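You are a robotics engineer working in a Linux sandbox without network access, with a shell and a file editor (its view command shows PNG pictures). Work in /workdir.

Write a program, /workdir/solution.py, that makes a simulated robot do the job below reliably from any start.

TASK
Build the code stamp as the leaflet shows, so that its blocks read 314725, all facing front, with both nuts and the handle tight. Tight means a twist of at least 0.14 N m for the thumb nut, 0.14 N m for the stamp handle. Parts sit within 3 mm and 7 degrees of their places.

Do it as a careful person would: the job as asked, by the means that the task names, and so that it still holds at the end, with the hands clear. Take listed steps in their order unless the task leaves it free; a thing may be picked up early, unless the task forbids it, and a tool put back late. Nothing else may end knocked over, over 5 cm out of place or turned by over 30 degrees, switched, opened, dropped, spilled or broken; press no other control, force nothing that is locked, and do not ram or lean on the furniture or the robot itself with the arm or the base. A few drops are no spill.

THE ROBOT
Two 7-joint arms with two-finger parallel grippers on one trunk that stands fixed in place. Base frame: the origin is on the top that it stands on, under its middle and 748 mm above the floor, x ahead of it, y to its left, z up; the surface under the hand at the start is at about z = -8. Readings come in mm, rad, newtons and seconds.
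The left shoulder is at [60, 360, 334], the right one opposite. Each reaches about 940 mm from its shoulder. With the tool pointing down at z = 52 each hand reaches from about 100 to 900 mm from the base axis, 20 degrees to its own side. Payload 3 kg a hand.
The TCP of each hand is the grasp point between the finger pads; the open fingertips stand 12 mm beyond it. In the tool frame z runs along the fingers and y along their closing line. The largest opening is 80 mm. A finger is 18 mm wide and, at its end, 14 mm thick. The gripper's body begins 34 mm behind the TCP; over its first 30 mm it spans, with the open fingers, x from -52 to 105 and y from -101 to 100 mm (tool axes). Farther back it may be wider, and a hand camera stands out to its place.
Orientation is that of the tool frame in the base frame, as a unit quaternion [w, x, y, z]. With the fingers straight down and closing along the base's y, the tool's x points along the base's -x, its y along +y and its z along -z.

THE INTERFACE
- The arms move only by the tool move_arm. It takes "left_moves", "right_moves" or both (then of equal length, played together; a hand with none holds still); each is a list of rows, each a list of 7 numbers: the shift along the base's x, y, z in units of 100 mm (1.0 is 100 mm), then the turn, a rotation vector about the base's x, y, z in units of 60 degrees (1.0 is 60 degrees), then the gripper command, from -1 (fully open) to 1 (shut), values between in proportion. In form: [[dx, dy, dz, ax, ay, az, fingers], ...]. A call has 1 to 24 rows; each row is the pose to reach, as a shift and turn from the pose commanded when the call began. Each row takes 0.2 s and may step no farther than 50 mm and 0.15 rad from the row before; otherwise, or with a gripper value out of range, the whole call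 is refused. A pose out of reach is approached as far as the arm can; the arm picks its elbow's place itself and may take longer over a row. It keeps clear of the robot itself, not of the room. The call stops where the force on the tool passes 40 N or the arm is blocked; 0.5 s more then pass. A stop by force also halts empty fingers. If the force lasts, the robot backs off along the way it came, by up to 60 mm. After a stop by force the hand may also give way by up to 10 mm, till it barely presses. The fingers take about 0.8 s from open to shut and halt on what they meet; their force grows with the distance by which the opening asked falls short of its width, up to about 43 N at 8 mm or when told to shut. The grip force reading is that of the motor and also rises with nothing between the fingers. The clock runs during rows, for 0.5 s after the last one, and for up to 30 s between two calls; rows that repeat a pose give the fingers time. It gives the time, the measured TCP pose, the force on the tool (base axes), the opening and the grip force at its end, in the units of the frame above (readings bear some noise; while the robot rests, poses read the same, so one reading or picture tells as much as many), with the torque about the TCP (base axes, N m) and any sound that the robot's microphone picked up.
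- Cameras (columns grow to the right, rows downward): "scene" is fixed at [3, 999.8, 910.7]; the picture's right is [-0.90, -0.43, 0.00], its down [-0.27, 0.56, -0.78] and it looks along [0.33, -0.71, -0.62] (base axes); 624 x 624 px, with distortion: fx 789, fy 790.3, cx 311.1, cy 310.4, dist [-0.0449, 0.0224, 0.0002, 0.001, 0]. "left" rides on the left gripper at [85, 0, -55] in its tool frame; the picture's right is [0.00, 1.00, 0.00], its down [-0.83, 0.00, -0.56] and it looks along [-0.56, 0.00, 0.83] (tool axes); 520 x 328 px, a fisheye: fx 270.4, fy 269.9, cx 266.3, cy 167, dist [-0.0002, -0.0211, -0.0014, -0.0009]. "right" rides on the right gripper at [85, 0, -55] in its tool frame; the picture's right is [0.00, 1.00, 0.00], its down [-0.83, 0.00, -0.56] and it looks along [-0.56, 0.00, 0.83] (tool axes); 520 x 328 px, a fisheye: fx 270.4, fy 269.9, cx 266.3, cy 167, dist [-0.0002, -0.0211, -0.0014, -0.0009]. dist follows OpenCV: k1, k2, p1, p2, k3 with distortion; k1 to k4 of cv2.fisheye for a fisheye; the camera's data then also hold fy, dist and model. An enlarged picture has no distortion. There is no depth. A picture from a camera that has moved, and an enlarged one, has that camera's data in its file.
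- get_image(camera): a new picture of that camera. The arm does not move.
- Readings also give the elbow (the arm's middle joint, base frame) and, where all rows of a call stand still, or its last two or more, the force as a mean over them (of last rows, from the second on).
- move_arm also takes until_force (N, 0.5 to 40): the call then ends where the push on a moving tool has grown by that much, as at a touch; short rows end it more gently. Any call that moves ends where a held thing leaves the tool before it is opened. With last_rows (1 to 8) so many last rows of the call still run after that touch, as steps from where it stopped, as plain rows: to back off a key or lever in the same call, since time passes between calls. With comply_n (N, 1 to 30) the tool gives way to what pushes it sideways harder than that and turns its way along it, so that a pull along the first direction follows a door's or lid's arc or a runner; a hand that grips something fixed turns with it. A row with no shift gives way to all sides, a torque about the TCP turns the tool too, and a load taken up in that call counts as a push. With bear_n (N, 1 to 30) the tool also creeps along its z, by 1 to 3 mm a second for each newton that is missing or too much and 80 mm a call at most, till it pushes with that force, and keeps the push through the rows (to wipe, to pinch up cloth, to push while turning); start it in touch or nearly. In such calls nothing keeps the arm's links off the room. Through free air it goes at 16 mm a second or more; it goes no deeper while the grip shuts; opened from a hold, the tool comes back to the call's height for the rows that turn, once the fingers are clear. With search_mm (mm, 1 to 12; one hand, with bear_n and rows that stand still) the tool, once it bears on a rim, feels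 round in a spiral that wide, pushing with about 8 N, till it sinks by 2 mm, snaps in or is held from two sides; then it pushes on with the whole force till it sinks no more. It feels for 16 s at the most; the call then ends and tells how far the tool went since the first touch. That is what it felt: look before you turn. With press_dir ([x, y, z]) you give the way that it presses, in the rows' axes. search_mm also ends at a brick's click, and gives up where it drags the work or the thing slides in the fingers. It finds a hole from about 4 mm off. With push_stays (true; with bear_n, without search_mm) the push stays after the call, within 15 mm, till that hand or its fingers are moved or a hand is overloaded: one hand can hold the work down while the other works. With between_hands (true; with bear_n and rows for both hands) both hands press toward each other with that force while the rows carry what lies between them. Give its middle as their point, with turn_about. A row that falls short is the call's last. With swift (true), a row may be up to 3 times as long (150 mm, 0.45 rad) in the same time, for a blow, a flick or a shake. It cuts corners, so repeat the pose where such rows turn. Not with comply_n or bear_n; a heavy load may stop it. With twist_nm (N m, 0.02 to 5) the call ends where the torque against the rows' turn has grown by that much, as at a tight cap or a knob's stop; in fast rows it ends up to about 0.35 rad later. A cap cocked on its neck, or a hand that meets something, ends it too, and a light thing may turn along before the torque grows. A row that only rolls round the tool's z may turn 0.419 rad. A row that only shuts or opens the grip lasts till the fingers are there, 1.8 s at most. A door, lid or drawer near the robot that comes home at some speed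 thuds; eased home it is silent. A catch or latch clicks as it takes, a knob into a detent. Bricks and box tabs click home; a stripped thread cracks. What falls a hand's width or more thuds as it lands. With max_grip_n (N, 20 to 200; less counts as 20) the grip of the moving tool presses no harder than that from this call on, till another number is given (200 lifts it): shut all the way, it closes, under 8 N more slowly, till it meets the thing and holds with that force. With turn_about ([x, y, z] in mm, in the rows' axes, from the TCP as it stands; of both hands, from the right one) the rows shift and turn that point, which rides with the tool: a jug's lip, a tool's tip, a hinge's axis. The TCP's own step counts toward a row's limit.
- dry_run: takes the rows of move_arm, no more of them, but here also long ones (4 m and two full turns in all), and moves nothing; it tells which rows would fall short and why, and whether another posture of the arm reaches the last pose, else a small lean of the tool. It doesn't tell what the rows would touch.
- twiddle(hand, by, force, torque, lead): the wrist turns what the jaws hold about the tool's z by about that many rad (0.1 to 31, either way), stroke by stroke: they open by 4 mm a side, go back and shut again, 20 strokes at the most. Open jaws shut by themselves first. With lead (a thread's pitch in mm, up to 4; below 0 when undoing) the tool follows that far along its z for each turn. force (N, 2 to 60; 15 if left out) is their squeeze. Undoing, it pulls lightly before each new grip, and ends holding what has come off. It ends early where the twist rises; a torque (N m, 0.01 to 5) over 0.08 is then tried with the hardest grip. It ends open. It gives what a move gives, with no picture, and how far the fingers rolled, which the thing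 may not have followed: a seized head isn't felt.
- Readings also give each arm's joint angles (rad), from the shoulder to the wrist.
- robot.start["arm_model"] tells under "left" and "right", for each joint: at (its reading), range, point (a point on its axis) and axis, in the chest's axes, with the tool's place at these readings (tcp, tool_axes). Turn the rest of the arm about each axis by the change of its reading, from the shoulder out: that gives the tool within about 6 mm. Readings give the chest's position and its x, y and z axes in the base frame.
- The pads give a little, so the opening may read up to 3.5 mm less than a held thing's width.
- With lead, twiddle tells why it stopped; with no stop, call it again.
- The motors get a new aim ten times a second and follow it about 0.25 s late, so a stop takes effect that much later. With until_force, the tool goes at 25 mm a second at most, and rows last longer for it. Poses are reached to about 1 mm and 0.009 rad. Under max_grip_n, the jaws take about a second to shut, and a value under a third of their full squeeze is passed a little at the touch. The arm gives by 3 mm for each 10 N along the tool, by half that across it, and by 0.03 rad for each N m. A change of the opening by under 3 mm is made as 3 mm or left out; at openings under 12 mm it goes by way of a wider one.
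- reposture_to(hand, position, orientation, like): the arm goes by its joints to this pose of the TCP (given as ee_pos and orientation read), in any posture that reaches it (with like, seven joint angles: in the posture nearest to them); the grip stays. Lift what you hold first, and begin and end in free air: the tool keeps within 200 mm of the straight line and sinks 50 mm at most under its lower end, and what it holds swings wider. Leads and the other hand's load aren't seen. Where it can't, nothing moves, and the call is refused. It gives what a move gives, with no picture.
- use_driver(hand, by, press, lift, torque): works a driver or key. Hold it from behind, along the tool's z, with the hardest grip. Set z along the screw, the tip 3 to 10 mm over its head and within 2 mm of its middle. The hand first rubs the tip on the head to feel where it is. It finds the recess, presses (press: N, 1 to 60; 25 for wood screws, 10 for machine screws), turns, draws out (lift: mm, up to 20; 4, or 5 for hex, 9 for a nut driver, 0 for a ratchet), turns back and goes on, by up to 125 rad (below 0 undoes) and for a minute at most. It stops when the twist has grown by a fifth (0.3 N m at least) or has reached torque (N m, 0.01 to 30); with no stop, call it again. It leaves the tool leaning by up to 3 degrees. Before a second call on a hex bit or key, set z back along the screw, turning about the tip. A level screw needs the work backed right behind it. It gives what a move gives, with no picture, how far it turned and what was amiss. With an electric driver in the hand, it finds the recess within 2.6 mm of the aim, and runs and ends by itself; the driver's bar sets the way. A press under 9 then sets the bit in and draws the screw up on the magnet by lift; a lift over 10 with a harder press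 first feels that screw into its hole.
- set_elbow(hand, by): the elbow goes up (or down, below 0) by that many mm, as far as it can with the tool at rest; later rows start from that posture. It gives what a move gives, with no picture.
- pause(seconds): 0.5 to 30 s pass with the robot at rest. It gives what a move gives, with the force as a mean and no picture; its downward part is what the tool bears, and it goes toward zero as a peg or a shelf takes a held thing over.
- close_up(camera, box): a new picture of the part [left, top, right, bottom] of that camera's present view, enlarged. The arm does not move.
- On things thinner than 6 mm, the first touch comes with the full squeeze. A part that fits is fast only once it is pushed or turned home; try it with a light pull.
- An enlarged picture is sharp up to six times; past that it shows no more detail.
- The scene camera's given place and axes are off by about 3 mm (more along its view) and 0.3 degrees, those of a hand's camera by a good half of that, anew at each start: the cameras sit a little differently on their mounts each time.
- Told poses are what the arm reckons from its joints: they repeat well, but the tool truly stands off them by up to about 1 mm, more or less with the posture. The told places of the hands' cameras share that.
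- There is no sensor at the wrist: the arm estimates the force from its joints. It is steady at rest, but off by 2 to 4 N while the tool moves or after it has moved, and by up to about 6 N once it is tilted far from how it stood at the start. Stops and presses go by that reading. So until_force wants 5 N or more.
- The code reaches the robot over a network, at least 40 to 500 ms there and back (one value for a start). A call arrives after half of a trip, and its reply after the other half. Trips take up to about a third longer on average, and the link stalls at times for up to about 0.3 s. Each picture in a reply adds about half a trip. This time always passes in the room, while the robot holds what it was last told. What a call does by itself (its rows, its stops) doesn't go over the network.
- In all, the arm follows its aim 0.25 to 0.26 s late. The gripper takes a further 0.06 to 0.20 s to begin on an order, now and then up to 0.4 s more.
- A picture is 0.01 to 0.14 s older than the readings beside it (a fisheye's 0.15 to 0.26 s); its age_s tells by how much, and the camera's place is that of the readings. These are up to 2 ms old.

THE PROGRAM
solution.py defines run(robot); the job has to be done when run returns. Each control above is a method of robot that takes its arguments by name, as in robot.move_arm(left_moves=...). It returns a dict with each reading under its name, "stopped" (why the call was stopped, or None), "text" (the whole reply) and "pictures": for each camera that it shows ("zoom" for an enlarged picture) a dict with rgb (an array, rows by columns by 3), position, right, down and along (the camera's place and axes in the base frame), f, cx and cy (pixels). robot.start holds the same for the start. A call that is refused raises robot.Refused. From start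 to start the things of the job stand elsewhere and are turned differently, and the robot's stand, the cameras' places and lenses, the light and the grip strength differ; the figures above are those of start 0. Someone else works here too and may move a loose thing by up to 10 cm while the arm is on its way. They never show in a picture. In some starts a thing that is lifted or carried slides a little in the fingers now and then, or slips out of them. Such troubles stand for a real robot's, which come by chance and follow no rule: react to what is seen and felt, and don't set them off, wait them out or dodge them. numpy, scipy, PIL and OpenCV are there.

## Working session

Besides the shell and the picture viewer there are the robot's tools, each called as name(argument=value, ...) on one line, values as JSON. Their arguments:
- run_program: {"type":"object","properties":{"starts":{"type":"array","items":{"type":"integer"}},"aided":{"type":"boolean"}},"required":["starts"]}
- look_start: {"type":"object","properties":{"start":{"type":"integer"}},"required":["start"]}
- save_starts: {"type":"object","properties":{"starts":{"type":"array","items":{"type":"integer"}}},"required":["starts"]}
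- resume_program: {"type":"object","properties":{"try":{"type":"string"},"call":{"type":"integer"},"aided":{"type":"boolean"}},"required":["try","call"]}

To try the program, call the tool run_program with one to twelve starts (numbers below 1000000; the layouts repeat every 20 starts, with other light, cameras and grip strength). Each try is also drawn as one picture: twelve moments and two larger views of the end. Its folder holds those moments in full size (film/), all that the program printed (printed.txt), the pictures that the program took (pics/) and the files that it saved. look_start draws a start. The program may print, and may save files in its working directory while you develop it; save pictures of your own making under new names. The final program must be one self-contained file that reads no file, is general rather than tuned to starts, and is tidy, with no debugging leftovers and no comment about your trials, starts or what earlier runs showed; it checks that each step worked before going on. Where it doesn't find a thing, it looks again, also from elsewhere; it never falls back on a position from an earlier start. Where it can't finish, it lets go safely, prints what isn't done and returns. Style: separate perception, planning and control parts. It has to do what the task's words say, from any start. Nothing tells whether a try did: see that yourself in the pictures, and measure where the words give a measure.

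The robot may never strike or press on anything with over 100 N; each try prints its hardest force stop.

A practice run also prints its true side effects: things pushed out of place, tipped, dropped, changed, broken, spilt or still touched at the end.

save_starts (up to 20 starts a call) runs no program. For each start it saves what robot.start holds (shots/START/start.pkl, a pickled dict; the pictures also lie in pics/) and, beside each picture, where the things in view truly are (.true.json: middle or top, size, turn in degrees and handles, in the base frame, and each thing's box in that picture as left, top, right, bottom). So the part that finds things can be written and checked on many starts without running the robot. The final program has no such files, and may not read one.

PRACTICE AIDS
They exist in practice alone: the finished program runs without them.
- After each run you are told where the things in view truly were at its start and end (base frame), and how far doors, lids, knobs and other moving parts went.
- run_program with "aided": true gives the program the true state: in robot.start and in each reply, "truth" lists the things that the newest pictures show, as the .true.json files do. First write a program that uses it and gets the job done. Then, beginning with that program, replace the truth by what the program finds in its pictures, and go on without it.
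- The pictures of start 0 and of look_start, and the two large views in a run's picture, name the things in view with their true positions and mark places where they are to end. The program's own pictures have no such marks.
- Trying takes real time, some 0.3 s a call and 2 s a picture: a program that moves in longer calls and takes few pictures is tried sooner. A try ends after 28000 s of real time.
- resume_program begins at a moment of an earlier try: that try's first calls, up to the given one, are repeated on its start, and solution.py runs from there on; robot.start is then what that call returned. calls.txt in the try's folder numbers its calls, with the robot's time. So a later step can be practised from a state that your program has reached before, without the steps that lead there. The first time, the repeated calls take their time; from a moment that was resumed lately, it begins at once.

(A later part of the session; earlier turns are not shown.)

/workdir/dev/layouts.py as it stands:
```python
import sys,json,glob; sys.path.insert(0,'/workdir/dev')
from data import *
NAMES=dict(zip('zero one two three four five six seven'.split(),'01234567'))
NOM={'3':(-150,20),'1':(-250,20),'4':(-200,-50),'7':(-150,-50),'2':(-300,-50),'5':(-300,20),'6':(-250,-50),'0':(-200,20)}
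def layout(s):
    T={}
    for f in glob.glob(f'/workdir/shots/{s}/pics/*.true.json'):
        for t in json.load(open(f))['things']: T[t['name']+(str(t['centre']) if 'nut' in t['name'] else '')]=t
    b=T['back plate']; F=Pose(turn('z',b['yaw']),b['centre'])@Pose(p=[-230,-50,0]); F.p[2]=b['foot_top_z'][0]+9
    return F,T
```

```bash
cd /workdir && sed -n 331,600p src/60_job.py; cat dev/trace.py; cat dev/mc.py
```

```text
        self.last_seen = part.middle
        arm.set_opening(grip.opening)
        self.load = None

    def back_off(self):
        arm, frame = self.arm, self.bench.frame
        if clear_of(frame, arm.aim.raised(-40)).p[2] > arm.aim.p[2] - 39:
            free = arm.aim.shifted(30 * way_out(arm.aim))
            arm.move(free, clear_of(frame, free), step=15)

    def set_down(self, target):
        """Lowers the held part onto the board; with more room if it isn't seen how it is held."""
        arm, grip = self.arm, self.load[1]
        doubt = 1 + grip.play / 2
        self.go((target @ grip.tool).raised(30))
        try:
            self.measure_load()
        except Setback:
            self.check_hold()
            doubt = 8
        tool = target @ grip.tool
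        arm.move(tool.raised(6 + 2 * doubt), step=8)
        arm.feel(tool.raised(-doubt), force=6, step=1.5)
        self.let_go()
        self.back_off()

    def insert(self, target):
        """Lowers the held part into its place; feels round a little if it lands on a rim."""
        arm, (part, grip) = self.arm, self.load
        bench, entry = self.bench, part.kind.entry
        spin = bench.goal(part).inverse() @ target
        self.measure_seat(target @ grip.tool)
        self.go((bench.goal(part) @ spin @ grip.tool).raised(entry + 8))
        for offset in ((0, 0), (0, 0), (0.9, 0), (-0.9, 0), (0, 0.9), (0, -0.9)):
            self.measure_load()
            tool = bench.goal(part) @ Pose(p=[*offset, 0]) @ spin @ grip.tool
            arm.move(tool.raised(entry + 2), step=2)
            short = arm.feel(tool.raised(-2), force=6, step=1.1) - 2
            self.check_hold()
            if short < (entry - 1.5 if part.kind.pitch else 1.5):
                return self.let_go()
            arm.move(arm.aim.at_height(tool.p[2] + entry + 8), step=4)
        raise Setback("it doesn't go into its place")

    def thread_height(self, part):
        """How high a screwed part still stands over its seat, from a look between the fingers."""
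        goal = self.bench.goal(part)
        guess = Pose(part.pose.R, goal.p).at_height(part.pose.p[2])
        picture = self.arm.look(surround(part.shape, guess))
        pose, quality = measure_on_axis(part, picture, guess, self.bench.things(but=[part]))
        if quality < PLAUSIBLE:
            raise Setback("it isn't seen on its thread")
        self.bench.pin(part, pose)
        return pose.p[2] - goal.p[2]

    def run_down(self, part):
        """Screws the part between the open fingers down until it nearly touches the plate."""
        pitch, stopped = part.kind.pitch, None
        for _ in range(8):
            height = self.thread_height(part)
            if height < (SEATED if stopped else SLACK + 0.4):
                return
            if stopped:
                raise Setback(f"it doesn't run down its thread: {stopped}")
            turns, stopped = self.arm.twiddle(min((height - SLACK) / pitch, 2.4), pitch, torque=SEATING_TORQUE)
            self.bench.pin(part, part.pose.raised(-turns * pitch))
        raise Setback("it doesn't follow its thread")

    def tighten(self, part):
        """Turns a screwed part until it is felt to seat, nips it up and looks that it is home."""
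        self.regrip(part)
        arm, start, opening = self.arm, self.arm.aim, self.arm.opening
        for attempt in range(4):
            if attempt or part not in self.tight:
                arm.twiddle(1.4, part.kind.pitch, torque=SEATING_TORQUE)
                arm.move(*sweep(arm, arm.aim, start))
            arm.set_opening(0)
            seated = arm.turn_against(SEATING_TORQUE)
            arm.turn_against(FINAL_TORQUE)
            arm.set_opening(opening)
            if seated:
                break
        else:
            raise Setback("it doesn't come tight")
        if self.thread_height(part) > SEATED:
            raise Setback("it jams short of its seat")
        self.back_off()
        self.tight.add(part)
        return True

    def regrip(self, part):
        """Brings the open fingers round a part that sits on its thread."""
        self.use(self.arm_for(part.middle, part))
        self.untangle()
        terrain = self.terrain(but=[part])
        self.bench.pin(part, Pose(self.bench.frame.R, part.pose.p))
        for grip in islice(free_grips(self.arm, terrain, part, square_grips(part, [0]), 1), 8):
            if self.way(part.pose @ grip.tool, terrain):
                return self.reach_round(part, grip)
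        self.shunned = self.arm
        raise Setback("the hand can't get at it")

    def sits(self, part, pose, high=SEATED):
        """Whether a pose is the part's place, or at most `high` mm above it."""
        goal = self.bench.goal(part)
        spins = [goal @ Pose(turn("z", spin)) for spin in SPINS[part.kind]]
        angle = pose.tilt if part.kind.pitch else min(spin.gap_to(pose)[1] for spin in spins)
        return np.linalg.norm((pose.p - goal.p)[:2]) < 2.5 and -2.5 < pose.p[2] - goal.p[2] < high and angle < 6

    def seen_in_place(self, part, picture):
        """The part's pose if the picture shows it in its place and the right way round, else None."""
        pose, quality = remeasure(part, picture, part.pose, self.bench.things(but=[part]))
        if part.digit:
            *reading, score = read_block(picture, pose)
            quality *= reading == [part.digit, True] or score < LEGIBLE
        return pose if quality > PLAUSIBLE and self.sits(part, pose) else None

    def confirm(self, part):
        pose = self.seen_in_place(part, self.arm.look(surround(part.shape, part.pose)))
        if pose is None:
            raise Setback("it isn't seen in its place")
        self.bench.fix(part, pose)

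    def proofread(self):
        """Looks over the row of blocks once more before the plate hides it."""
        frame = self.bench.frame
        self.arm.set_opening(80)
        picture = self.view(frame(15 * UP), surround(FRAME, frame), OVERHEAD)
        for part in [part for part in self.bench.fitted if self.seen_in_place(part, picture) is None]:
            self.bench.doubt(part)
        return True

    def put_aside(self):
        """Sets the held part down on the board: in good order, or else just as it is held."""
        arm, (part, grip), terrain = self.arm, self.load, self.terrain()
        arm.move(clear_of(self.bench.frame, arm.aim, self.load_points()), step=10)
        held = arm.aim @ grip.tool.inverse()
        transfer = self.first_reachable(set_downs(arm, terrain, part.kind, grip, held.R, 3), part)
        spot = min(clearings(terrain, part.kind), key=lambda spot: np.linalg.norm(spot - held.p), default=None)
        if spot is None:
            raise Defeat(f"there is no room to put the {part.name} down")
        lowest = np.vstack([held(part.shape.corners), arm.aim(finger_points(grip.opening))])[:, 2].min()
        self.set_down(transfer.target if transfer else Pose(held.R, spot).raised(held.p[2] - lowest))

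    def recover(self):
        """Gets the hand empty and clear of the work after a setback."""
        arm = self.arm
        for _ in range(4):
            try:
                arm.lose_aim()
                if self.load and arm.holds(self.load[1]):
                    self.put_aside()
                elif self.load:
                    self.last_seen = arm.pose.p
                    arm.set_opening(max(arm.gap, self.load[1].width) + 8)
                    self.load = None
                return self.back_off()
            except Setback as setback:
                print(f"While clearing the hand: {setback}")
        if self.load:
            raise Defeat(f"the {self.load[0].name} can't be put down")

    def install(self, part):
        """Takes a part one step nearer to its place; gives whether it has got there."""
        threaded = part.kind.pitch > 0
        self.find(part)
        if self.sits(part, part.pose, part.kind.entry if threaded else SEATED):
            if not threaded:
                self.bench.fix(part, part.pose)
                return True
            self.regrip(part)
        else:
            transfer = self.plan(part)
            self.pick(part, transfer.grip)
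            if not transfer.final:
                self.set_down(transfer.target)
                return False
            self.insert(transfer.target)
            if threaded and (transfer.grip.slanted or hardship(self.arm, self.arm.aim) > 0.5):
                self.back_off()
                self.regrip(part)
        if threaded:
            self.run_down(part)
        self.back_off()
        self.confirm(part)
        return True

    def persist(self, step, *parts):
        """Repeats a step until it has worked."""
        title = " ".join([step.__name__, *(f"the {part.name}" for part in parts)])
        self.last_seen = next((part.middle for part in parts if part.pose is not None), HUB)
        self.shunned = None
        for _ in range(ATTEMPTS):
            try:
                if self.frame_in_doubt:
                    self.refind_frame()
                if step(*parts):
                    return
            except (Setback, ValueError, cv2.error) as setback:
                print(f"Trying to {title}: {setback}")
                if self.bench:
                    self.recover()
        raise Defeat(f"all attempts to {title} failed")

    def build(self):
        self.persist(self.prepare)
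        *blocks, plate, left_nut, right_nut, handle = self.bench.wanted
        for block in blocks:
            self.persist(self.install, block)
        self.persist(self.proofread)
        for part in (*blocks, plate, left_nut, right_nut):
            if part not in self.bench.fitted:
                self.persist(self.install, part)
        for nut in (right_nut, left_nut, right_nut):
            self.persist(self.tighten, nut)
        self.persist(self.install, handle)
        self.persist(self.tighten, handle)

    def undone(self):
        """What is still to do, in words."""
        if self.bench is None:
            return ["no part is fitted"]
        return [f"the {part.name} isn't {'tight' if part in self.bench.fitted else 'fitted'}"
                for part in self.bench.wanted if part not in (self.tight if part.kind.pitch else self.bench.fitted)]

    def withdraw(self):
        """Leaves the hands empty and away from the work."""
        if self.load:
            self.arm.feel(self.arm.aim.at_height(self.bench.level), force=6, step=2)
            self.let_go()
        if self.bench:
            self.back_off()
        self.untangle()
        self.go(self.arm.rest)


def run(robot):
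    assembly = Assembly(robot)
    for stage in (assembly.build, assembly.withdraw):
        try:
            stage()
        except Exception as reason:
            print(f"Stopped: {reason}.")
    undone = assembly.undone()
    print(f"Not done: {'; '.join(undone)}." if undone else f"The stamp is built and reads {CODE}.")
# dev shim: logs pictures and calls, checkpoints for resume
import pickle,time,sys,functools,os,traceback
np.set_printoptions(suppress=True,linewidth=200)
LOG=[]; CALLS=[0]; TRACE=open('trace.txt','w'); JOB=[None]
def say(*a):
    print(f"[{CALLS[0]}|{JOB[0].arms[0].link.reading['clock']:.0f}s]",*a,file=TRACE); TRACE.flush()
def show(P,rel=True):
    if rel and JOB[0].bench: P=JOB[0].bench.frame.inverse()@P
    return f"{P.p.round(1)}{Rotation.from_matrix(P.R).as_euler('xyz',degrees=True).round(1)}"
_call=Link.call
def call(self,control,**k):
    CALLS[0]+=1
    r=_call(self,control,**k)
    if control=='twiddle' or (control=='move_arm' and r['stopped'] and 'as was asked' not in r['stopped']) or 'twist_nm' in k:
        say(control,round(k.get('by',0),1),str(r['stopped'])[:85],[l for l in r['text'].split('\n') if not l.startswith(('left_','right_','chest','clock','stopped'))][:4] if control=='twiddle' else '',show(JOB[0].arm.pose) if JOB[0].arm else '',JOB[0].arm and JOB[0].arm.gap)
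    if control=='dry_run' and 'fall short' in r['text']: say('  dry',r['text'][28:200].split(';')[0].split('(',1)[-1].replace('the arm ',''))
    odd={a:b for a,b in r.items() if 'times; it has' not in a and 'joints allow' not in a and not a.startswith(('left_','right_','chest','clock','stopped','text','pictures','truth','fingers rolled','strokes'))}
    if odd and control!='dry_run' and str(sorted(odd)) not in SEEN or 'sound' in str(odd) or 'heard' in str(odd): say('ODD',control,str(odd)[:300]); SEEN.add(str(sorted(odd)))
    if control=='close_up' and TRUTH and r.get('truth'): say('TRUTH',[(t['name'][-6:],t['centre'],t['yaw']) for t in (r['truth']['things'] if isinstance(r['truth'],dict) and 'things' in r['truth'] else r['truth']) if any(w in t['name'] for w in TRUTH)])
    return r
Link.call=call
_look=Arm.look
def look(self,points):
    p=_look(self,points); j=JOB[0]; b=j.bench
    fr=sys._getframe(1)
    while fr and 'part' not in fr.f_locals: fr=fr.f_back
    LOG.append(dict(part=fr and fr.f_locals['part'].name,fitted=b and [q.name for q in b.fitted],tag=sys._getframe(2).f_code.co_name if sys._getframe(1).f_code.co_name=='view' else sys._getframe(1).f_code.co_name,call=CALLS[0],side=self.side,rgb=cv2.imencode('.jpg',p.rgb[...,::-1],[cv2.IMWRITE_JPEG_QUALITY,98,cv2.IMWRITE_JPEG_SAMPLING_FACTOR,cv2.IMWRITE_JPEG_SAMPLING_FACTOR_444])[1],f=p.f,c=p.centre,cam=(p.camera.R,p.camera.p),tool=(p.tool.R,p.tool.p),gap=p.gap,white=p.white,
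        frame=b and (b.frame.R,b.frame.p),poses=b and {q.name:(q.pose.R,q.pose.p) for q in b.parts if q.pose is not None},load=j.load and (j.load[0].name,j.load[1].tool.R,j.load[1].tool.p)))
    return p
Arm.look=look
def wrapf(name,fmt):
    f=globals()[name]
    def g(*a,**k):
        t=time.process_time(); r=f(*a,**k); say(f'  {name}#{len(LOG)-1}',fmt(a,r),f'{time.process_time()-t:.1f}s'); return r
    globals()[name]=g
wrapf('measure',lambda a,r:f"{a[0].name} {show(r[0])} q{r[1]:.2f}")
wrapf('remeasure',lambda a,r:f"{show(r[0])} d{(r[0].p-a[2].p).round(1)} q{r[1]:.2f}")
wrapf('measure_held',lambda a,r:f"d{show(a[2].inverse()@r[0],0)} q{r[1]:.2f} gap{a[1].gap}")
def wrapm(cls,name,fmt):
    f=getattr(cls,name)
    def g(self,*a,**k):
        t=time.process_time(); F=JOB[0].bench and JOB[0].bench.frame; r=f(self,*a,**k); say(f' {name}',fmt(self,a,r,F),f'{time.process_time()-t:.1f}s'); return r
    setattr(cls,name,g)
wrapm(Cell,'calibrate',lambda s,a,r,F:f"{s.arm.side} {show(s.bench.frame,0)} mount{(s.arm.mount.R@s.arm.correction.p).round(2)}")
wrapm(Cell,'survey',lambda s,a,r,F:f"#{len(LOG)-1} {np.round(a[:2])} "+' '.join(f"{p.name[-5:]}{s.bench.frame.local(p.middle).round().astype(int)}t{p.pose.tilt:.0f}" for p in s.bench.loose if p.pose is not None and s.bench.within(tile_at(*a[:2]),p,p.pose)).replace('ock ',''))
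wrapm(Assembly,'plan',lambda s,a,r,F:r and f"{s.arm.side} j{s.arm.read('joint angles')[[0,2]].round(1)} final={r.final} cost{r.cost:.1f} w{r.grip.width}+{r.grip.play:.0f} pick{np.round(split_axes((a[0].pose@r.grip.tool).R)[0])},{np.degrees(split_axes((a[0].pose@r.grip.tool).R)[1]).round()} place{np.round(split_axes((r.target@r.grip.tool).R)[0])},{np.degrees(split_axes((r.target@r.grip.tool).R)[1]).round()} target{show(r.target)}")
wrapm(Assembly,'measure_seat',lambda s,a,r,F:f"#{len(LOG)-1} {show(F.inverse()@s.bench.frame,0)}")
wrapm(Arm,'feel',lambda s,a,r,F:f"short {r:.1f} {(s.pose.p-a[0].p).round(1)} F{s.force} gap{s.gap} gf{s.read('finger_force')}")
_untwist=Arm.untwist
def untwist(s):
    q=s.read('joint angles')[:3]; _untwist(s); say(' untwist',s.side,q.round(1),s.read('joint angles').round(1))
Arm.untwist=untwist
wrapf('measure_thread',lambda a,r:f"q{r[1]:.2f}")
wrapf('measure_stamp',lambda a,r:f"{show(r[0])} q{r[1]:.2f}")
_read=read_block
def read_block(*a):
    r=_read(*a)
    if r[2]<.8: say('   read',r[0],r[1],round(float(r[2]),2))
    return r
_recover=Assembly.recover
def recover(self,*a):
    say('SETBACK',sys.exc_info()[1] if sys.exc_info()[0] is Setback else traceback.format_exc().replace('\n','|')[-600:]); NSET[0]+=1
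    if NSET[0]>MAXSET: raise SystemExit
    return _recover(self,*a)
Assembly.recover=recover
P2=lambda P:None if P is None else (P.R,P.p)
U2=lambda t:None if t is None else Pose(*t)
def state(j):
    b=j.bench; ix=b.parts.index
    return dict(call=CALLS[0],frame=P2(b.frame),fitted={ix(p):h for p,h in b.fitted.items()},tight=[ix(p) for p in j.tight],sight=[(q,ix(p),P2(P)) for q,p,P in b.sightings],arm=j.arms.index(j.arm),
        arms=[dict(mount=P2(a.mount),correction=P2(a.correction),aim=P2(a.aim),white=a.white,offset=a.offset,opening=a.opening,aim_checks=a.aim_checks) for a in j.arms])
STATES={}
_persist=Assembly.persist; STEP=[0]; SKIP=[0]
def persist(self,step,*parts):
    if not parts: return _persist(self,step) if STEP[0]+1!=SKIP[0] and STEP[0]>=SKIP[0] else None
    part=parts[0]
    STEP[0]+=1
    if STEP[0]<SKIP[0]: return
    STATES[round(self.arm.link.reading['clock'],1)]=dict(state(self),step=STEP[0]); say('=====',STEP[0],step.__name__,part.name)
    pickle.dump(STATES,open('states.pkl','wb'))
    if STEP[0]==STOP: raise SystemExit
    return _persist(self,step,*parts)
Assembly.persist=persist
wrapf('measure_on_axis',lambda a,r:f"{show(r[0])} q{r[1]:.2f}")
_init=Assembly.__init__
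def init(self,robot):
    JOB[0]=self
    if robot.start['clock']>0:
        sts=pickle.load(open(RESUME+'/states.pkl','rb')); k=min(sts,key=lambda t:abs(t-robot.start['clock'])); S=sts[k]
        assert abs(k-robot.start['clock'])<5,(k,robot.start['clock'])
        st=dict(robot.start); st['pictures']=LENS; st['arm_model']={n:{'point':[[60,y,0]],'range':[[-3.64774,2.07694]]*7} for n,y in (('left',360),('right',-360))}
        st.update({a:b for a,b in robot.pause(seconds=.5).items() if a!='pictures'}); robot.start=st; CALLS[0]=S['call']+1
        _init(self,robot); SKIP[0]=S.get('step',len(S['fitted'])+1)
        b=self.bench=Bench(U2(S['frame']))
        self.tight={b.parts[i] for i in S['tight']}
        b.fitted={b.parts[i]:h for i,h in S['fitted'].items()}; b.sightings=[(q,b.parts[i],U2(P)) for q,i,P in S['sight']]; b.settle()
        self.arm=self.arms[S['arm']]
        for a,d in zip(self.arms,S['arms']):
            for n,v in d.items(): setattr(a,n,U2(v) if isinstance(v,tuple) else v)
        self.prepare=lambda:True
    else:
        _init(self,robot); pickle.dump(robot.start['pictures'],open('lens.pkl','wb'))
Assembly.__init__=init
_build=Assembly.build
def build(self):
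    try: _build(self)
    except Exception: say('END',traceback.format_exc()); raise
Assembly.build=build
_run=run
def run(robot):
    global LENS
    if robot.start['clock']>0:
        LENS=pickle.load(open(RESUME+'/lens.pkl','rb')); pickle.dump(LENS,open('lens.pkl','wb'))
    try: _run(robot)
    except SystemExit: print('dev stop')
    except Exception: say(traceback.format_exc()); raise
    finally: pickle.dump(LOG,open('log.pkl','wb'))
SEEN=set(); TRUTH=(); RESUME=None; STOP=None; MAXSET=8; NSET=[0]
import sys,time,os; os.environ['OPENBLAS_NUM_THREADS']='1'; sys.path.insert(0,'dev')
from layouts import *
cv2.setNumThreads(1)
class A: 
    def __init__(s,side): s.sense=-1 if side=='left' else 1; s.shoulder=np.array([60,-360*s.sense,334.]); s.side=side
def bench(s):
    F,T=layout(s); b=Bench(F); P={p.name:p for p in b.parts}
    for d,uv in NOM.items(): b.pin(P['block '+d],F@Pose(p=[*uv,-3]))
    b.pin(P['back plate'],F@Pose(p=[230,50,-1])); b.pin(P['left thumb nut'],F@Pose(p=[160,-42,-11.5])); b.pin(P['right thumb nut'],F@Pose(p=[220,-42,-11.5])); b.pin(P['handle'],F@Pose(p=[295,-42,-19]))
    return b
def cell(s):
    c=Assembly.__new__(Assembly); c.arms=[A('left'),A('right')]; c.arm=c.arms[1]; c.bench=bench(s); c.shunned=None; return c
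def solve(c,p):
    out=[]; c.shunned=None; fails=0
    for _ in range(7):
        c.arm=arm=c.arm_for(p.middle,p); t=c.terrain([p])
        for tac,m in TACTICS:
            tr=list(tac(arm,t,p,m))
            if tr: break
        if not tr:
            out.append(arm.side[0]+':none'); c.shunned=arm; fails+=1
            if fails>1: return False,out
            continue
        c.shunned=None; fails=0
        r=min(tr,key=lambda t:t.cost); out.append(f"{arm.side[0]}:{tac.__name__[0].upper()}{m}w{r.grip.width}l{180-(p.pose@r.grip.tool).tilt:.0f}/{180-(r.target@r.grip.tool).tilt:.0f}c{r.cost:.0f}")
        if r.final: return True,out
        T=r.target; ups=[unit(u)*[s,s,1] for u in p.kind.rests for s in (1,-1)]
        if p.kind.pitch: T=tidied(p.kind,T)
        u=max(ups,key=lambda u:T.R[2]@u); R=swing(T.R@u,UP)@T.R; mid=T(p.shape.middle); mid[2]=c.bench.level+resting_height(p.shape,R)
        c.bench.pin(p,Pose(R,mid-R@p.shape.middle))
    return False,out
def home(s):
    c=cell(s); o=[]
    for p in c.bench.wanted:
        ok,out=solve(c,p); c.bench.fix(p,c.bench.goal(p))
        o.append((p.digit or p.name[0].upper())+(out[0][0] if len(out)==1 and 'F6' in out[0] and 'l0/0' in out[0] else '='+','.join(out)+'!!!'*(not ok)))
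    return f"{s} "+' '.join(o)
def rand(seed):
    rng=np.random.default_rng(seed); s=rng.integers(20); c=cell(s); b=c.bench; k=rng.integers(10); p=b.wanted[k]
    for q in b.wanted[:k]: b.fix(q,b.goal(q))
    t=c.terrain([p]); h=b.frame.local(p.middle); face=rng.integers(len(p.kind.rests)); mode=rng.integers(2)
    for _ in range(3000):
        R=turn('z',rng.uniform(0,360) if p.kind is not PLATES else b.frame.yaw+rng.normal(0,20))@swing(unit(p.kind.rests[face]),UP)
        xy=h+turn('z',rng.uniform(0,360))@[rng.uniform(20,100),0,0] if mode else h+(p.place.p+[0,45,0]-h)*rng.uniform()+rng.normal(0,25,3)
        xy[2]=BOARD_Z+resting_height(p.shape,R)-12*(xy[1]<-120 or abs(xy[0])>390)
        P=Pose(R,b.frame(xy)-R@p.shape.middle)
        pts=np.vstack([p.shape.corners]+[so.surface(4.) for so in p.shape.solids if isinstance(so,Box)])
        if t.room(P(pts),1)>-.5: break
    b.pin(p,P); t0=time.time(); ok,out=solve(c,p)
    return ok,f"{seed} L{s} {p.name} f{face} {xy[:2].round()} ax{wrap(heading(R[:,2])-b.frame.yaw):.0f} y{wrap(P.yaw-b.frame.yaw):.0f} {' '.join(out)} {time.time()-t0:.0f}s",len(out),(p.name.split()[0 if p.digit else -1],int(face))
if __name__=='__main__':
    from multiprocessing import Pool
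    if len(sys.argv)<2:
        for l in Pool(2).map(home,range(20)): print(l)
    else:
        res=Pool(2).map(rand,eval(sys.argv[1]),1)
        for ok,l,n,_ in res:
            if not ok or n>3 or len(res)<25: print('ok  ' if ok else 'FAIL',l)
        for key in sorted({r[3] for r in res}): rs=[r for r in res if r[3]==key]; print(key,sum(r[0] for r in rs),'/',len(rs),round(np.mean([r[2] for r in rs]),1),end='; ')
```

```bash
cd /workdir && sed -n 1,345p src/30_perception.py
```

```text
# ----------------------------------------------------------------------------
# Perception
# ----------------------------------------------------------------------------

# Qualities of a pose: known for sure, in need of no second thought, just believed, worth a closer look.
CERTAIN, CONVINCING, PLAUSIBLE, FAINT = 2.0, 0.62, 0.42, 0.36
LEGIBLE = 0.72


def camera_pose(data):
    u, _, v = np.linalg.svd(np.stack([data["right"], data["down"], data["along"]], 1))
    return Pose(u @ v, data["position"])


def disc(radius):
    return cv2.getStructuringElement(cv2.MORPH_ELLIPSE, (2 * int(radius) + 1,) * 2)


def window(image, corner, size, outside=0.0):
    """The part of an image that begins at a corner, which may lie outside it."""
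    shift = np.float32([[1, 0, -corner[0]], [0, 1, -corner[1]]])
    return cv2.warpAffine(image, shift, tuple(map(int, size)), borderValue=outside)


def sample(image, pixels):
    """Bilinear samples of an image at an array of (column, row) places."""
    grid = pixels.reshape(len(pixels), -1, 2).astype(np.float32)
    values = cv2.remap(image, grid, None, cv2.INTER_LINEAR, borderMode=cv2.BORDER_REPLICATE)
    return values.reshape(pixels.shape[:-1] + image.shape[2:])


class Picture:
    """An enlarged picture (a plain pinhole view) with the poses of its camera and hand."""

    def __init__(self, data, camera, tool, gap, white):
        self.rgb, self.f, self.centre = data["rgb"], data["f"], np.array([data["cx"], data["cy"]])
        self.camera, self.tool, self.gap, self.white = camera, tool, gap, white
        self.size = np.array(self.rgb.shape[1::-1])
        self.masks = {}

    def project(self, points):
        local = self.camera.local(points)
        return self.f * local[..., :2] / np.maximum(local[..., 2:], 1.0) + self.centre

    def rays(self, pixels):
        flat = (np.asarray(pixels, float) - self.centre) / self.f
        return unit(np.concatenate([flat, np.ones_like(flat[..., :1])], -1) @ self.camera.R.T)

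    def on_level(self, pixels, z):
        rays = self.rays(pixels)
        return self.camera.p + rays * ((z - self.camera.p[2]) / rays[..., 2:])

    def scale_at(self, point):
        """Pixels per mm near a point."""
        return self.f / max(self.camera.local(point)[2], 1.0)

    def contains(self, pixels, margin=0):
        return np.all((pixels >= margin) & (pixels <= self.size - 1 - margin), axis=-1)

    @cached_property
    def colour(self):
        """The smoothed picture with the camera's colour cast taken out."""
        return cv2.GaussianBlur(self.rgb.astype(np.float32) / np.float32(self.white), (0, 0), 0.9)

    @cached_property
    def grey(self):
        return self.colour.mean(-1)

    @cached_property
    def hsv(self):
        """Hue, saturation and value; the saturation is made up for glare that outshines the board."""
        hsv = cv2.cvtColor(cv2.GaussianBlur(self.colour, (0, 0), 0.8), cv2.COLOR_RGB2HSV)
        hsv[..., 1] *= np.clip(self.colour.min(-1) / (0.7 * np.percentile(self.grey, 70)), 1, 2) ** 2
        return hsv

    def painted(self, paint):
        if paint not in self.masks:
            self.masks[paint] = np.float32(paint(self))
        return self.masks[paint]

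    @cached_property
    def gripper(self):
        return self.tool, Shape(fingers(self.gap + 2.5))

    def flatten(self, image, plane, half_width, half_depth, scale):
        """The image as it lies on the plane z = 0 of a pose, with +y up; and where it is seen."""
        x = (np.arange(round(2 * half_width * scale)) + 0.5) / scale - half_width
        y = half_depth - (np.arange(round(2 * half_depth * scale)) + 0.5) / scale
        pixels = self.project(plane(np.stack([*np.meshgrid(x, y), np.zeros((len(y), len(x)))], -1)))
        blur = 0.4 * self.scale_at(plane.p) / scale
        if blur > 0.7:
            image = cv2.GaussianBlur(image, (0, 0), blur)
        return sample(image, pixels), self.contains(pixels)

    def silhouette(self, solid, pose, shrink):
        """A solid's outline, filled, in a picture that is smaller by `shrink`; and its corner."""
        hulls = [np.clip((self.project(pose(hull)) + 0.5) / shrink - 0.5, -200, 720) for hull in solid.hulls]
        corner = np.floor(np.vstack(hulls).min(0))
        mask = np.zeros(np.int32(np.vstack(hulls).max(0) - corner + 2)[::-1], np.uint8)
        for hull in hulls:
            cv2.fillConvexPoly(mask, cv2.convexHull(np.int32((hull - corner) * 16)), 1, shift=4)
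        return np.float32(mask), corner


def ramp(values, low, high):
    return np.clip((values - low) / (high - low), 0, 1)


@dataclass(frozen=True)
class Hue:
    """A paint: rates pixels from 0 to 1 by how near they are to a hue (degrees), if vivid enough.

    A glossy part mirrors the room along its outline, where edges count that much without paint.
    """

    hue: float
    spread: float
    vivid: float
    gloss: float = 0.25

    def __call__(self, picture):
        hues, saturation, _ = cv2.split(picture.hsv)
        return (ramp(np.abs(wrap(hues - self.hue)), 1.3 * self.spread, 0.7 * self.spread)
                * ramp(saturation, self.vivid - 0.08, self.vivid + 0.08))


def unshaded(grey):
    """Brightness relative to the board, rebuilt from its sharp steps alone so that soft shadows drop out."""
    light = np.log(cv2.GaussianBlur(grey, (0, 0), 1.0) + 5)
    dx, dy = np.diff(light, axis=1, append=light[:, -1:]), np.diff(light, axis=0, append=light[-1:])
    sharp = ramp(cv2.dilate(np.hypot(dx, dy), disc(2)), 0.012, 0.03)
    sources = np.diff(dx * sharp, axis=1, prepend=0) + np.diff(dy * sharp, axis=0, prepend=0)
    rows, columns = (2 * np.cos(np.pi * np.arange(count) / count) - 2 for count in light.shape)
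    light = idctn(dctn(sources) / np.minimum(rows[:, None] + columns, -1e-6))
    return np.exp(light - np.percentile(light, 60))


def black_paint(picture):
    return ramp(unshaded(picture.grey), 0.82, 0.64) * ramp(picture.hsv[..., 1], 0.4, 0.25)


def find_edges(picture, shape, pose, paint, reach, hiders):
    """Searches across each edge of the model; gives the model's points, the directions of
    search, the pixels found, how clear each find is (0 to 1), and how many there would be
    with nothing in the way."""
    points, normals, kinds = shape.edges(pose.local(picture.camera.p))
    world = pose(points)
    pixels = picture.project(world)
    keep = picture.contains(pixels, 4)
    for place, hider in [picture.gripper, *hiders]:
        if np.linalg.norm(place(hider.middle) - pose(shape.middle)) > hider.radius + shape.radius + 70:
            continue
        local = place.local(world + 0.8 * normals @ pose.R.T)
        sight = unit(place.local(picture.camera.p) - local)
        keep &= ~hider.blocks(local - sight, sight)
    points, normals, kinds, world, pixels = (a[keep] for a in (points, normals, kinds, world, pixels))
    if not len(points):
        return points, pixels, pixels, np.zeros(0), len(keep)

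    across = unit(picture.project(world + 0.1 * normals @ pose.R.T) - pixels)
    along = across[:, ::-1] * [1, -1]
    scale = picture.scale_at(pose.p)
    radius = max(2.0, reach * scale)
    offsets = np.arange(-np.ceil(radius) - 4, np.ceil(radius) + 4.1, 0.5)
    grid = (pixels[:, None, None] + across[:, None, None] * offsets[:, None, None]
            + along[:, None, None] * np.arange(-2, 3)[:, None])
    colours = sample(picture.colour, grid).mean(2)
    change = (colours[:, 8:-4] - colours[:, 4:-8]) / np.sqrt(colours[:, 6:-6].mean(-1, keepdims=True).mean(1, keepdims=True) + 10)
    score = np.linalg.norm(change, axis=-1)
    dark_inside = (kinds == HOLE) | (kinds == OUTLINE) & (paint is black_paint)
    score[dark_inside] *= change[dark_inside].mean(-1) > 0
    if isinstance(paint, Hue):
        painted = sample(picture.painted(paint), grid).mean(2)
        inside = cv2.dilate(painted, np.ones((1, int(2 * scale) + 1), np.uint8), anchor=(int(2 * scale), 0))
        leaves = np.maximum(ramp(inside[:, :-12] - painted[:, 12:], 0, 0.5), paint.gloss)
        score[kinds == OUTLINE] *= leaves[kinds == OUTLINE]
    offsets = offsets[7:-7]
    before, peak, after = score[:, :-2], score[:, 1:-1], score[:, 2:]
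    peak = peak * (peak >= np.maximum(before, after))
    best = np.arange(len(points)), (peak * np.exp(-0.5 * (offsets / radius) ** 2)).argmax(1)
    before, peak, after = before[best], peak[best], after[best]
    shift = 0.25 * (before - after) / np.minimum(before - 2 * peak + after, -1e-6)
    found = pixels + across * (offsets[best[1]] + np.clip(shift, -0.25, 0.25))[:, None]
    clear = ramp(peak, 0.2, 1.0)
    return points, across, found, clear * np.where(kinds == CREASE, 0.5, 1.0), len(keep)


def stiffness(shift, degrees, axes=np.eye(3)):
    """How firmly a pose is known, from its likely shifts and turns about the given axes."""
    spread = np.r_[np.broadcast_to(shift, 3), np.radians(np.broadcast_to(degrees, 3))]
    both = np.kron(np.eye(2), axes)
    return both @ np.diag(spread ** -2.0) @ both.T


def fit(shape, guess, pictures, prior, reach, paint=None, hiders=(), calibrate=False):
    """Fits a model to the edges in pictures, starting within `reach` mm of the truth.

    Gives the pose, the share of the model's edges that were found, and the correction to
    the camera's mount (none unless calibrate is set).
    """
    pose, mount = guess, Pose()
    cameras = [picture.camera for picture in pictures]
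    priors = np.zeros((12, 12))
    priors[:6, :6] = prior
    priors[6:, 6:] = stiffness(2.0, 0.25) if calibrate else stiffness(1e-3, 1e-4)
    support = 0.0
    for span in [*np.geomspace(reach, 0.5, 7), 0.5]:
        slopes, misses, weights, tolerances, total = [], [], [], [], 0
        for picture in pictures:
            points, across, found, clear, count = find_edges(picture, shape, pose, paint, span, hiders)
            total += count
            world = pose(points)
            local = picture.camera.local(world)
            scale = picture.scale_at(pose.p)
            pull = np.c_[across, -(across * local[:, :2]).sum(1) / local[:, 2]] * picture.f / local[:, 2:]
            pull_world = pull @ picture.camera.R.T
            slopes.append(np.c_[pull_world, np.cross(world - pose.p, pull_world), -pull, -np.cross(local, pull)])
            misses.append(((picture.project(world) - found) * across).sum(1))
            weights.append(clear * 0.25 / (0.3 + 0.06 * scale) ** 2)
            tolerances.append(np.full(len(points), max(0.5 * span * scale, 1.0)))
        slopes, misses, weights, tolerances = map(np.concatenate, (slopes, misses, weights, tolerances))
        if len(misses) < 12:
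            return guess, 0.0, Pose()
        offset = np.r_[guess.step_to(pose), Pose().step_to(mount)]
        step = np.zeros(12)
        for _ in range(6):
            trust = weights / (1 + ((misses + slopes @ step) / tolerances) ** 2) ** 2
            step = -np.linalg.solve(slopes.T @ (slopes * trust[:, None]) + priors,
                                    slopes.T @ (trust * misses) + priors @ offset)
        pose = pose.nudged(step[:6])
        hits = (weights > 0) & (np.abs(misses + slopes @ step) < 1.3 * tolerances)
        support = float(hits.sum() / max(len(hits), 0.4 * total))
        if calibrate:
            mount = mount @ Pose().nudged(step[6:])
            for picture, camera in zip(pictures, cameras):
                picture.camera = camera @ mount
    return pose, support, mount


def best_match(image, template, angles):
    """The best place (row, column) and angle of a turned template in an image, and its score."""
    side = int(np.hypot(*template.shape)) | 1
    best = (-1.0, None, None)
    for angle in angles:
        warp = cv2.getRotationMatrix2D((np.array(template.shape[::-1]) - 1) / 2, angle, 1)
        warp[:, 2] += (side - np.array(template.shape[::-1])) / 2
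        turned = cv2.warpAffine(template, warp, (side, side), borderMode=cv2.BORDER_REPLICATE)
        mask = cv2.warpAffine(np.ones_like(template), warp, (side, side))
        padded = cv2.copyMakeBorder(image, *[side // 2] * 4, cv2.BORDER_REFLECT)
        scores = cv2.matchTemplate(padded, turned, cv2.TM_CCOEFF_NORMED, mask=np.float32(mask > 0.9))
        scores[~(np.abs(scores) <= 1)] = 0
        place = np.unravel_index(scores.argmax(), scores.shape)
        best = max(best, (scores[place], place, angle), key=lambda match: match[0])
    return best


def find_frame(picture, centre):
    """Looks for the row of six dark pockets round a place; gives the frame's pose or None."""
    half = 260
    image, seen = picture.flatten(np.log(picture.grey + 5), Pose(p=centre), half, half, 0.5)
    image[~seen] = np.median(image)
    image += np.random.default_rng(0).normal(0, 0.02, image.shape).astype(np.float32)
    template = np.ones((32, 150), np.float32)
    for x in POCKETS_X:
        template[7:25, int(68 + x):int(82 + x)] = 0
    template = cv2.resize(template, None, fx=0.5, fy=0.5, interpolation=cv2.INTER_AREA)
    score, (row, column), yaw = best_match(image, template, range(-180, 0, 3))
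    if score < 0.45:
        return None
    middle = picture.project(centre + [2 * column + 1 - half, half - 2 * row - 1, 0])
    fits = [fit(FRAME, Pose(turn("z", yaw), picture.on_level(middle, centre[2] + dz)), [picture],
                stiffness(10, (0.3, 0.3, 3)), 4.0) for dz in (-12, 0, 12)]
    pose, support, _ = max(fits, key=lambda result: result[1])
    return pose if support > 0.5 else None


def board_white(picture, frame):
    """The colour cast of a picture, from the bare grey board behind the frame."""
    patch, seen = picture.flatten(picture.rgb, frame @ Pose(p=[0, 60, BOARD_Z]), 90, 50, 0.5)
    colour = np.median(patch[seen], axis=0)
    return colour / colour.mean()


@dataclass(eq=False)
class Part:
    """One loose part: what it looks like, where it belongs in the frame, and where it is."""

    name: str
    kind: Kind
    paint: object
    place: Pose = None
    digit: str = None
    pose: Pose = None

    @property
    def shape(self):
        return self.kind.shape

    @property
    def middle(self):
        return self.pose(self.shape.middle)


def kit_parts():
    """The parts in the leaflet's order, and the two spare blocks."""
    paints = {"3": Hue(46, 10, 0.4), "1": Hue(3, 11, 0.35), "4": Hue(129, 40, 0.18),
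              "7": Hue(274, 28, 0.2), "2": Hue(23, 10, 0.5), "5": Hue(222, 28, 0.28)}
    brass = Hue(41, 15, 0.35)
    wanted = [Part(f"block {digit}", BLOCKS, paints[digit], Pose(p=[x, 0, -0.9]), digit)
              for digit, x in zip(CODE, POCKETS_X)]
    wanted.append(Part("back plate", PLATES, black_paint, Pose(p=[0, 0, PLATE_TOP])))
    wanted += [Part(f"{side} thumb nut", NUTS, brass, Pose(p=[x, 0, PLATE_TOP + 7.5]))
               for side, x in zip(("left", "right"), POSTS_X)]
    wanted.append(Part("handle", HANDLES, Hue(32, 20, 0.28, gloss=0.5), Pose(p=[0, 0, PLATE_TOP])))
    return wanted, [Part("block 6", BLOCKS, Hue(343, 24, 0.2)), Part("block 0", BLOCKS, None)]


class Cover:
    """Rates outlines of a part in a picture: +1 for each mm2 of its paint, -1 for each without."""

    UNSEEN = -0.25

    def __init__(self, picture, part, near, hiders, floor=-np.inf):
        """Hiders that stay under the height `floor` are left out."""
        self.picture, self.shape = picture, part.shape
        self.shrink = max(1, int(picture.scale_at(near) / 1.4))
        self.scale = picture.scale_at(near) / self.shrink
        paint = cv2.resize(picture.painted(part.paint), None, fx=1 / self.shrink, fy=1 / self.shrink,
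                           interpolation=cv2.INTER_AREA)
        self.seen = np.ones_like(paint)
        for pose, shape in [picture.gripper, *hiders]:
            for solid in shape.solids:
                corners = pose(np.vstack(solid.hulls))
                if picture.camera.local(corners)[:, 2].min() > 10 and corners[:, 2].max() > floor:
                    mask, corner = picture.silhouette(solid, pose, self.shrink)
                    behind = window(mask, -corner, paint.shape[::-1]) > 0
                    same_paint = paint[behind].sum() > 0.6 * behind.sum()
                    self.seen[behind & (same_paint | (paint < 0.5))] = 0
        self.paint = cv2.morphologyEx(paint * self.seen, cv2.MORPH_CLOSE, disc(2.5 * self.scale))
        self.seen = np.maximum(self.seen, self.paint)
        self.worth = 2 * self.paint - self.seen + self.UNSEEN * (1 - self.seen)

    def gains(self, pose, reach):
```

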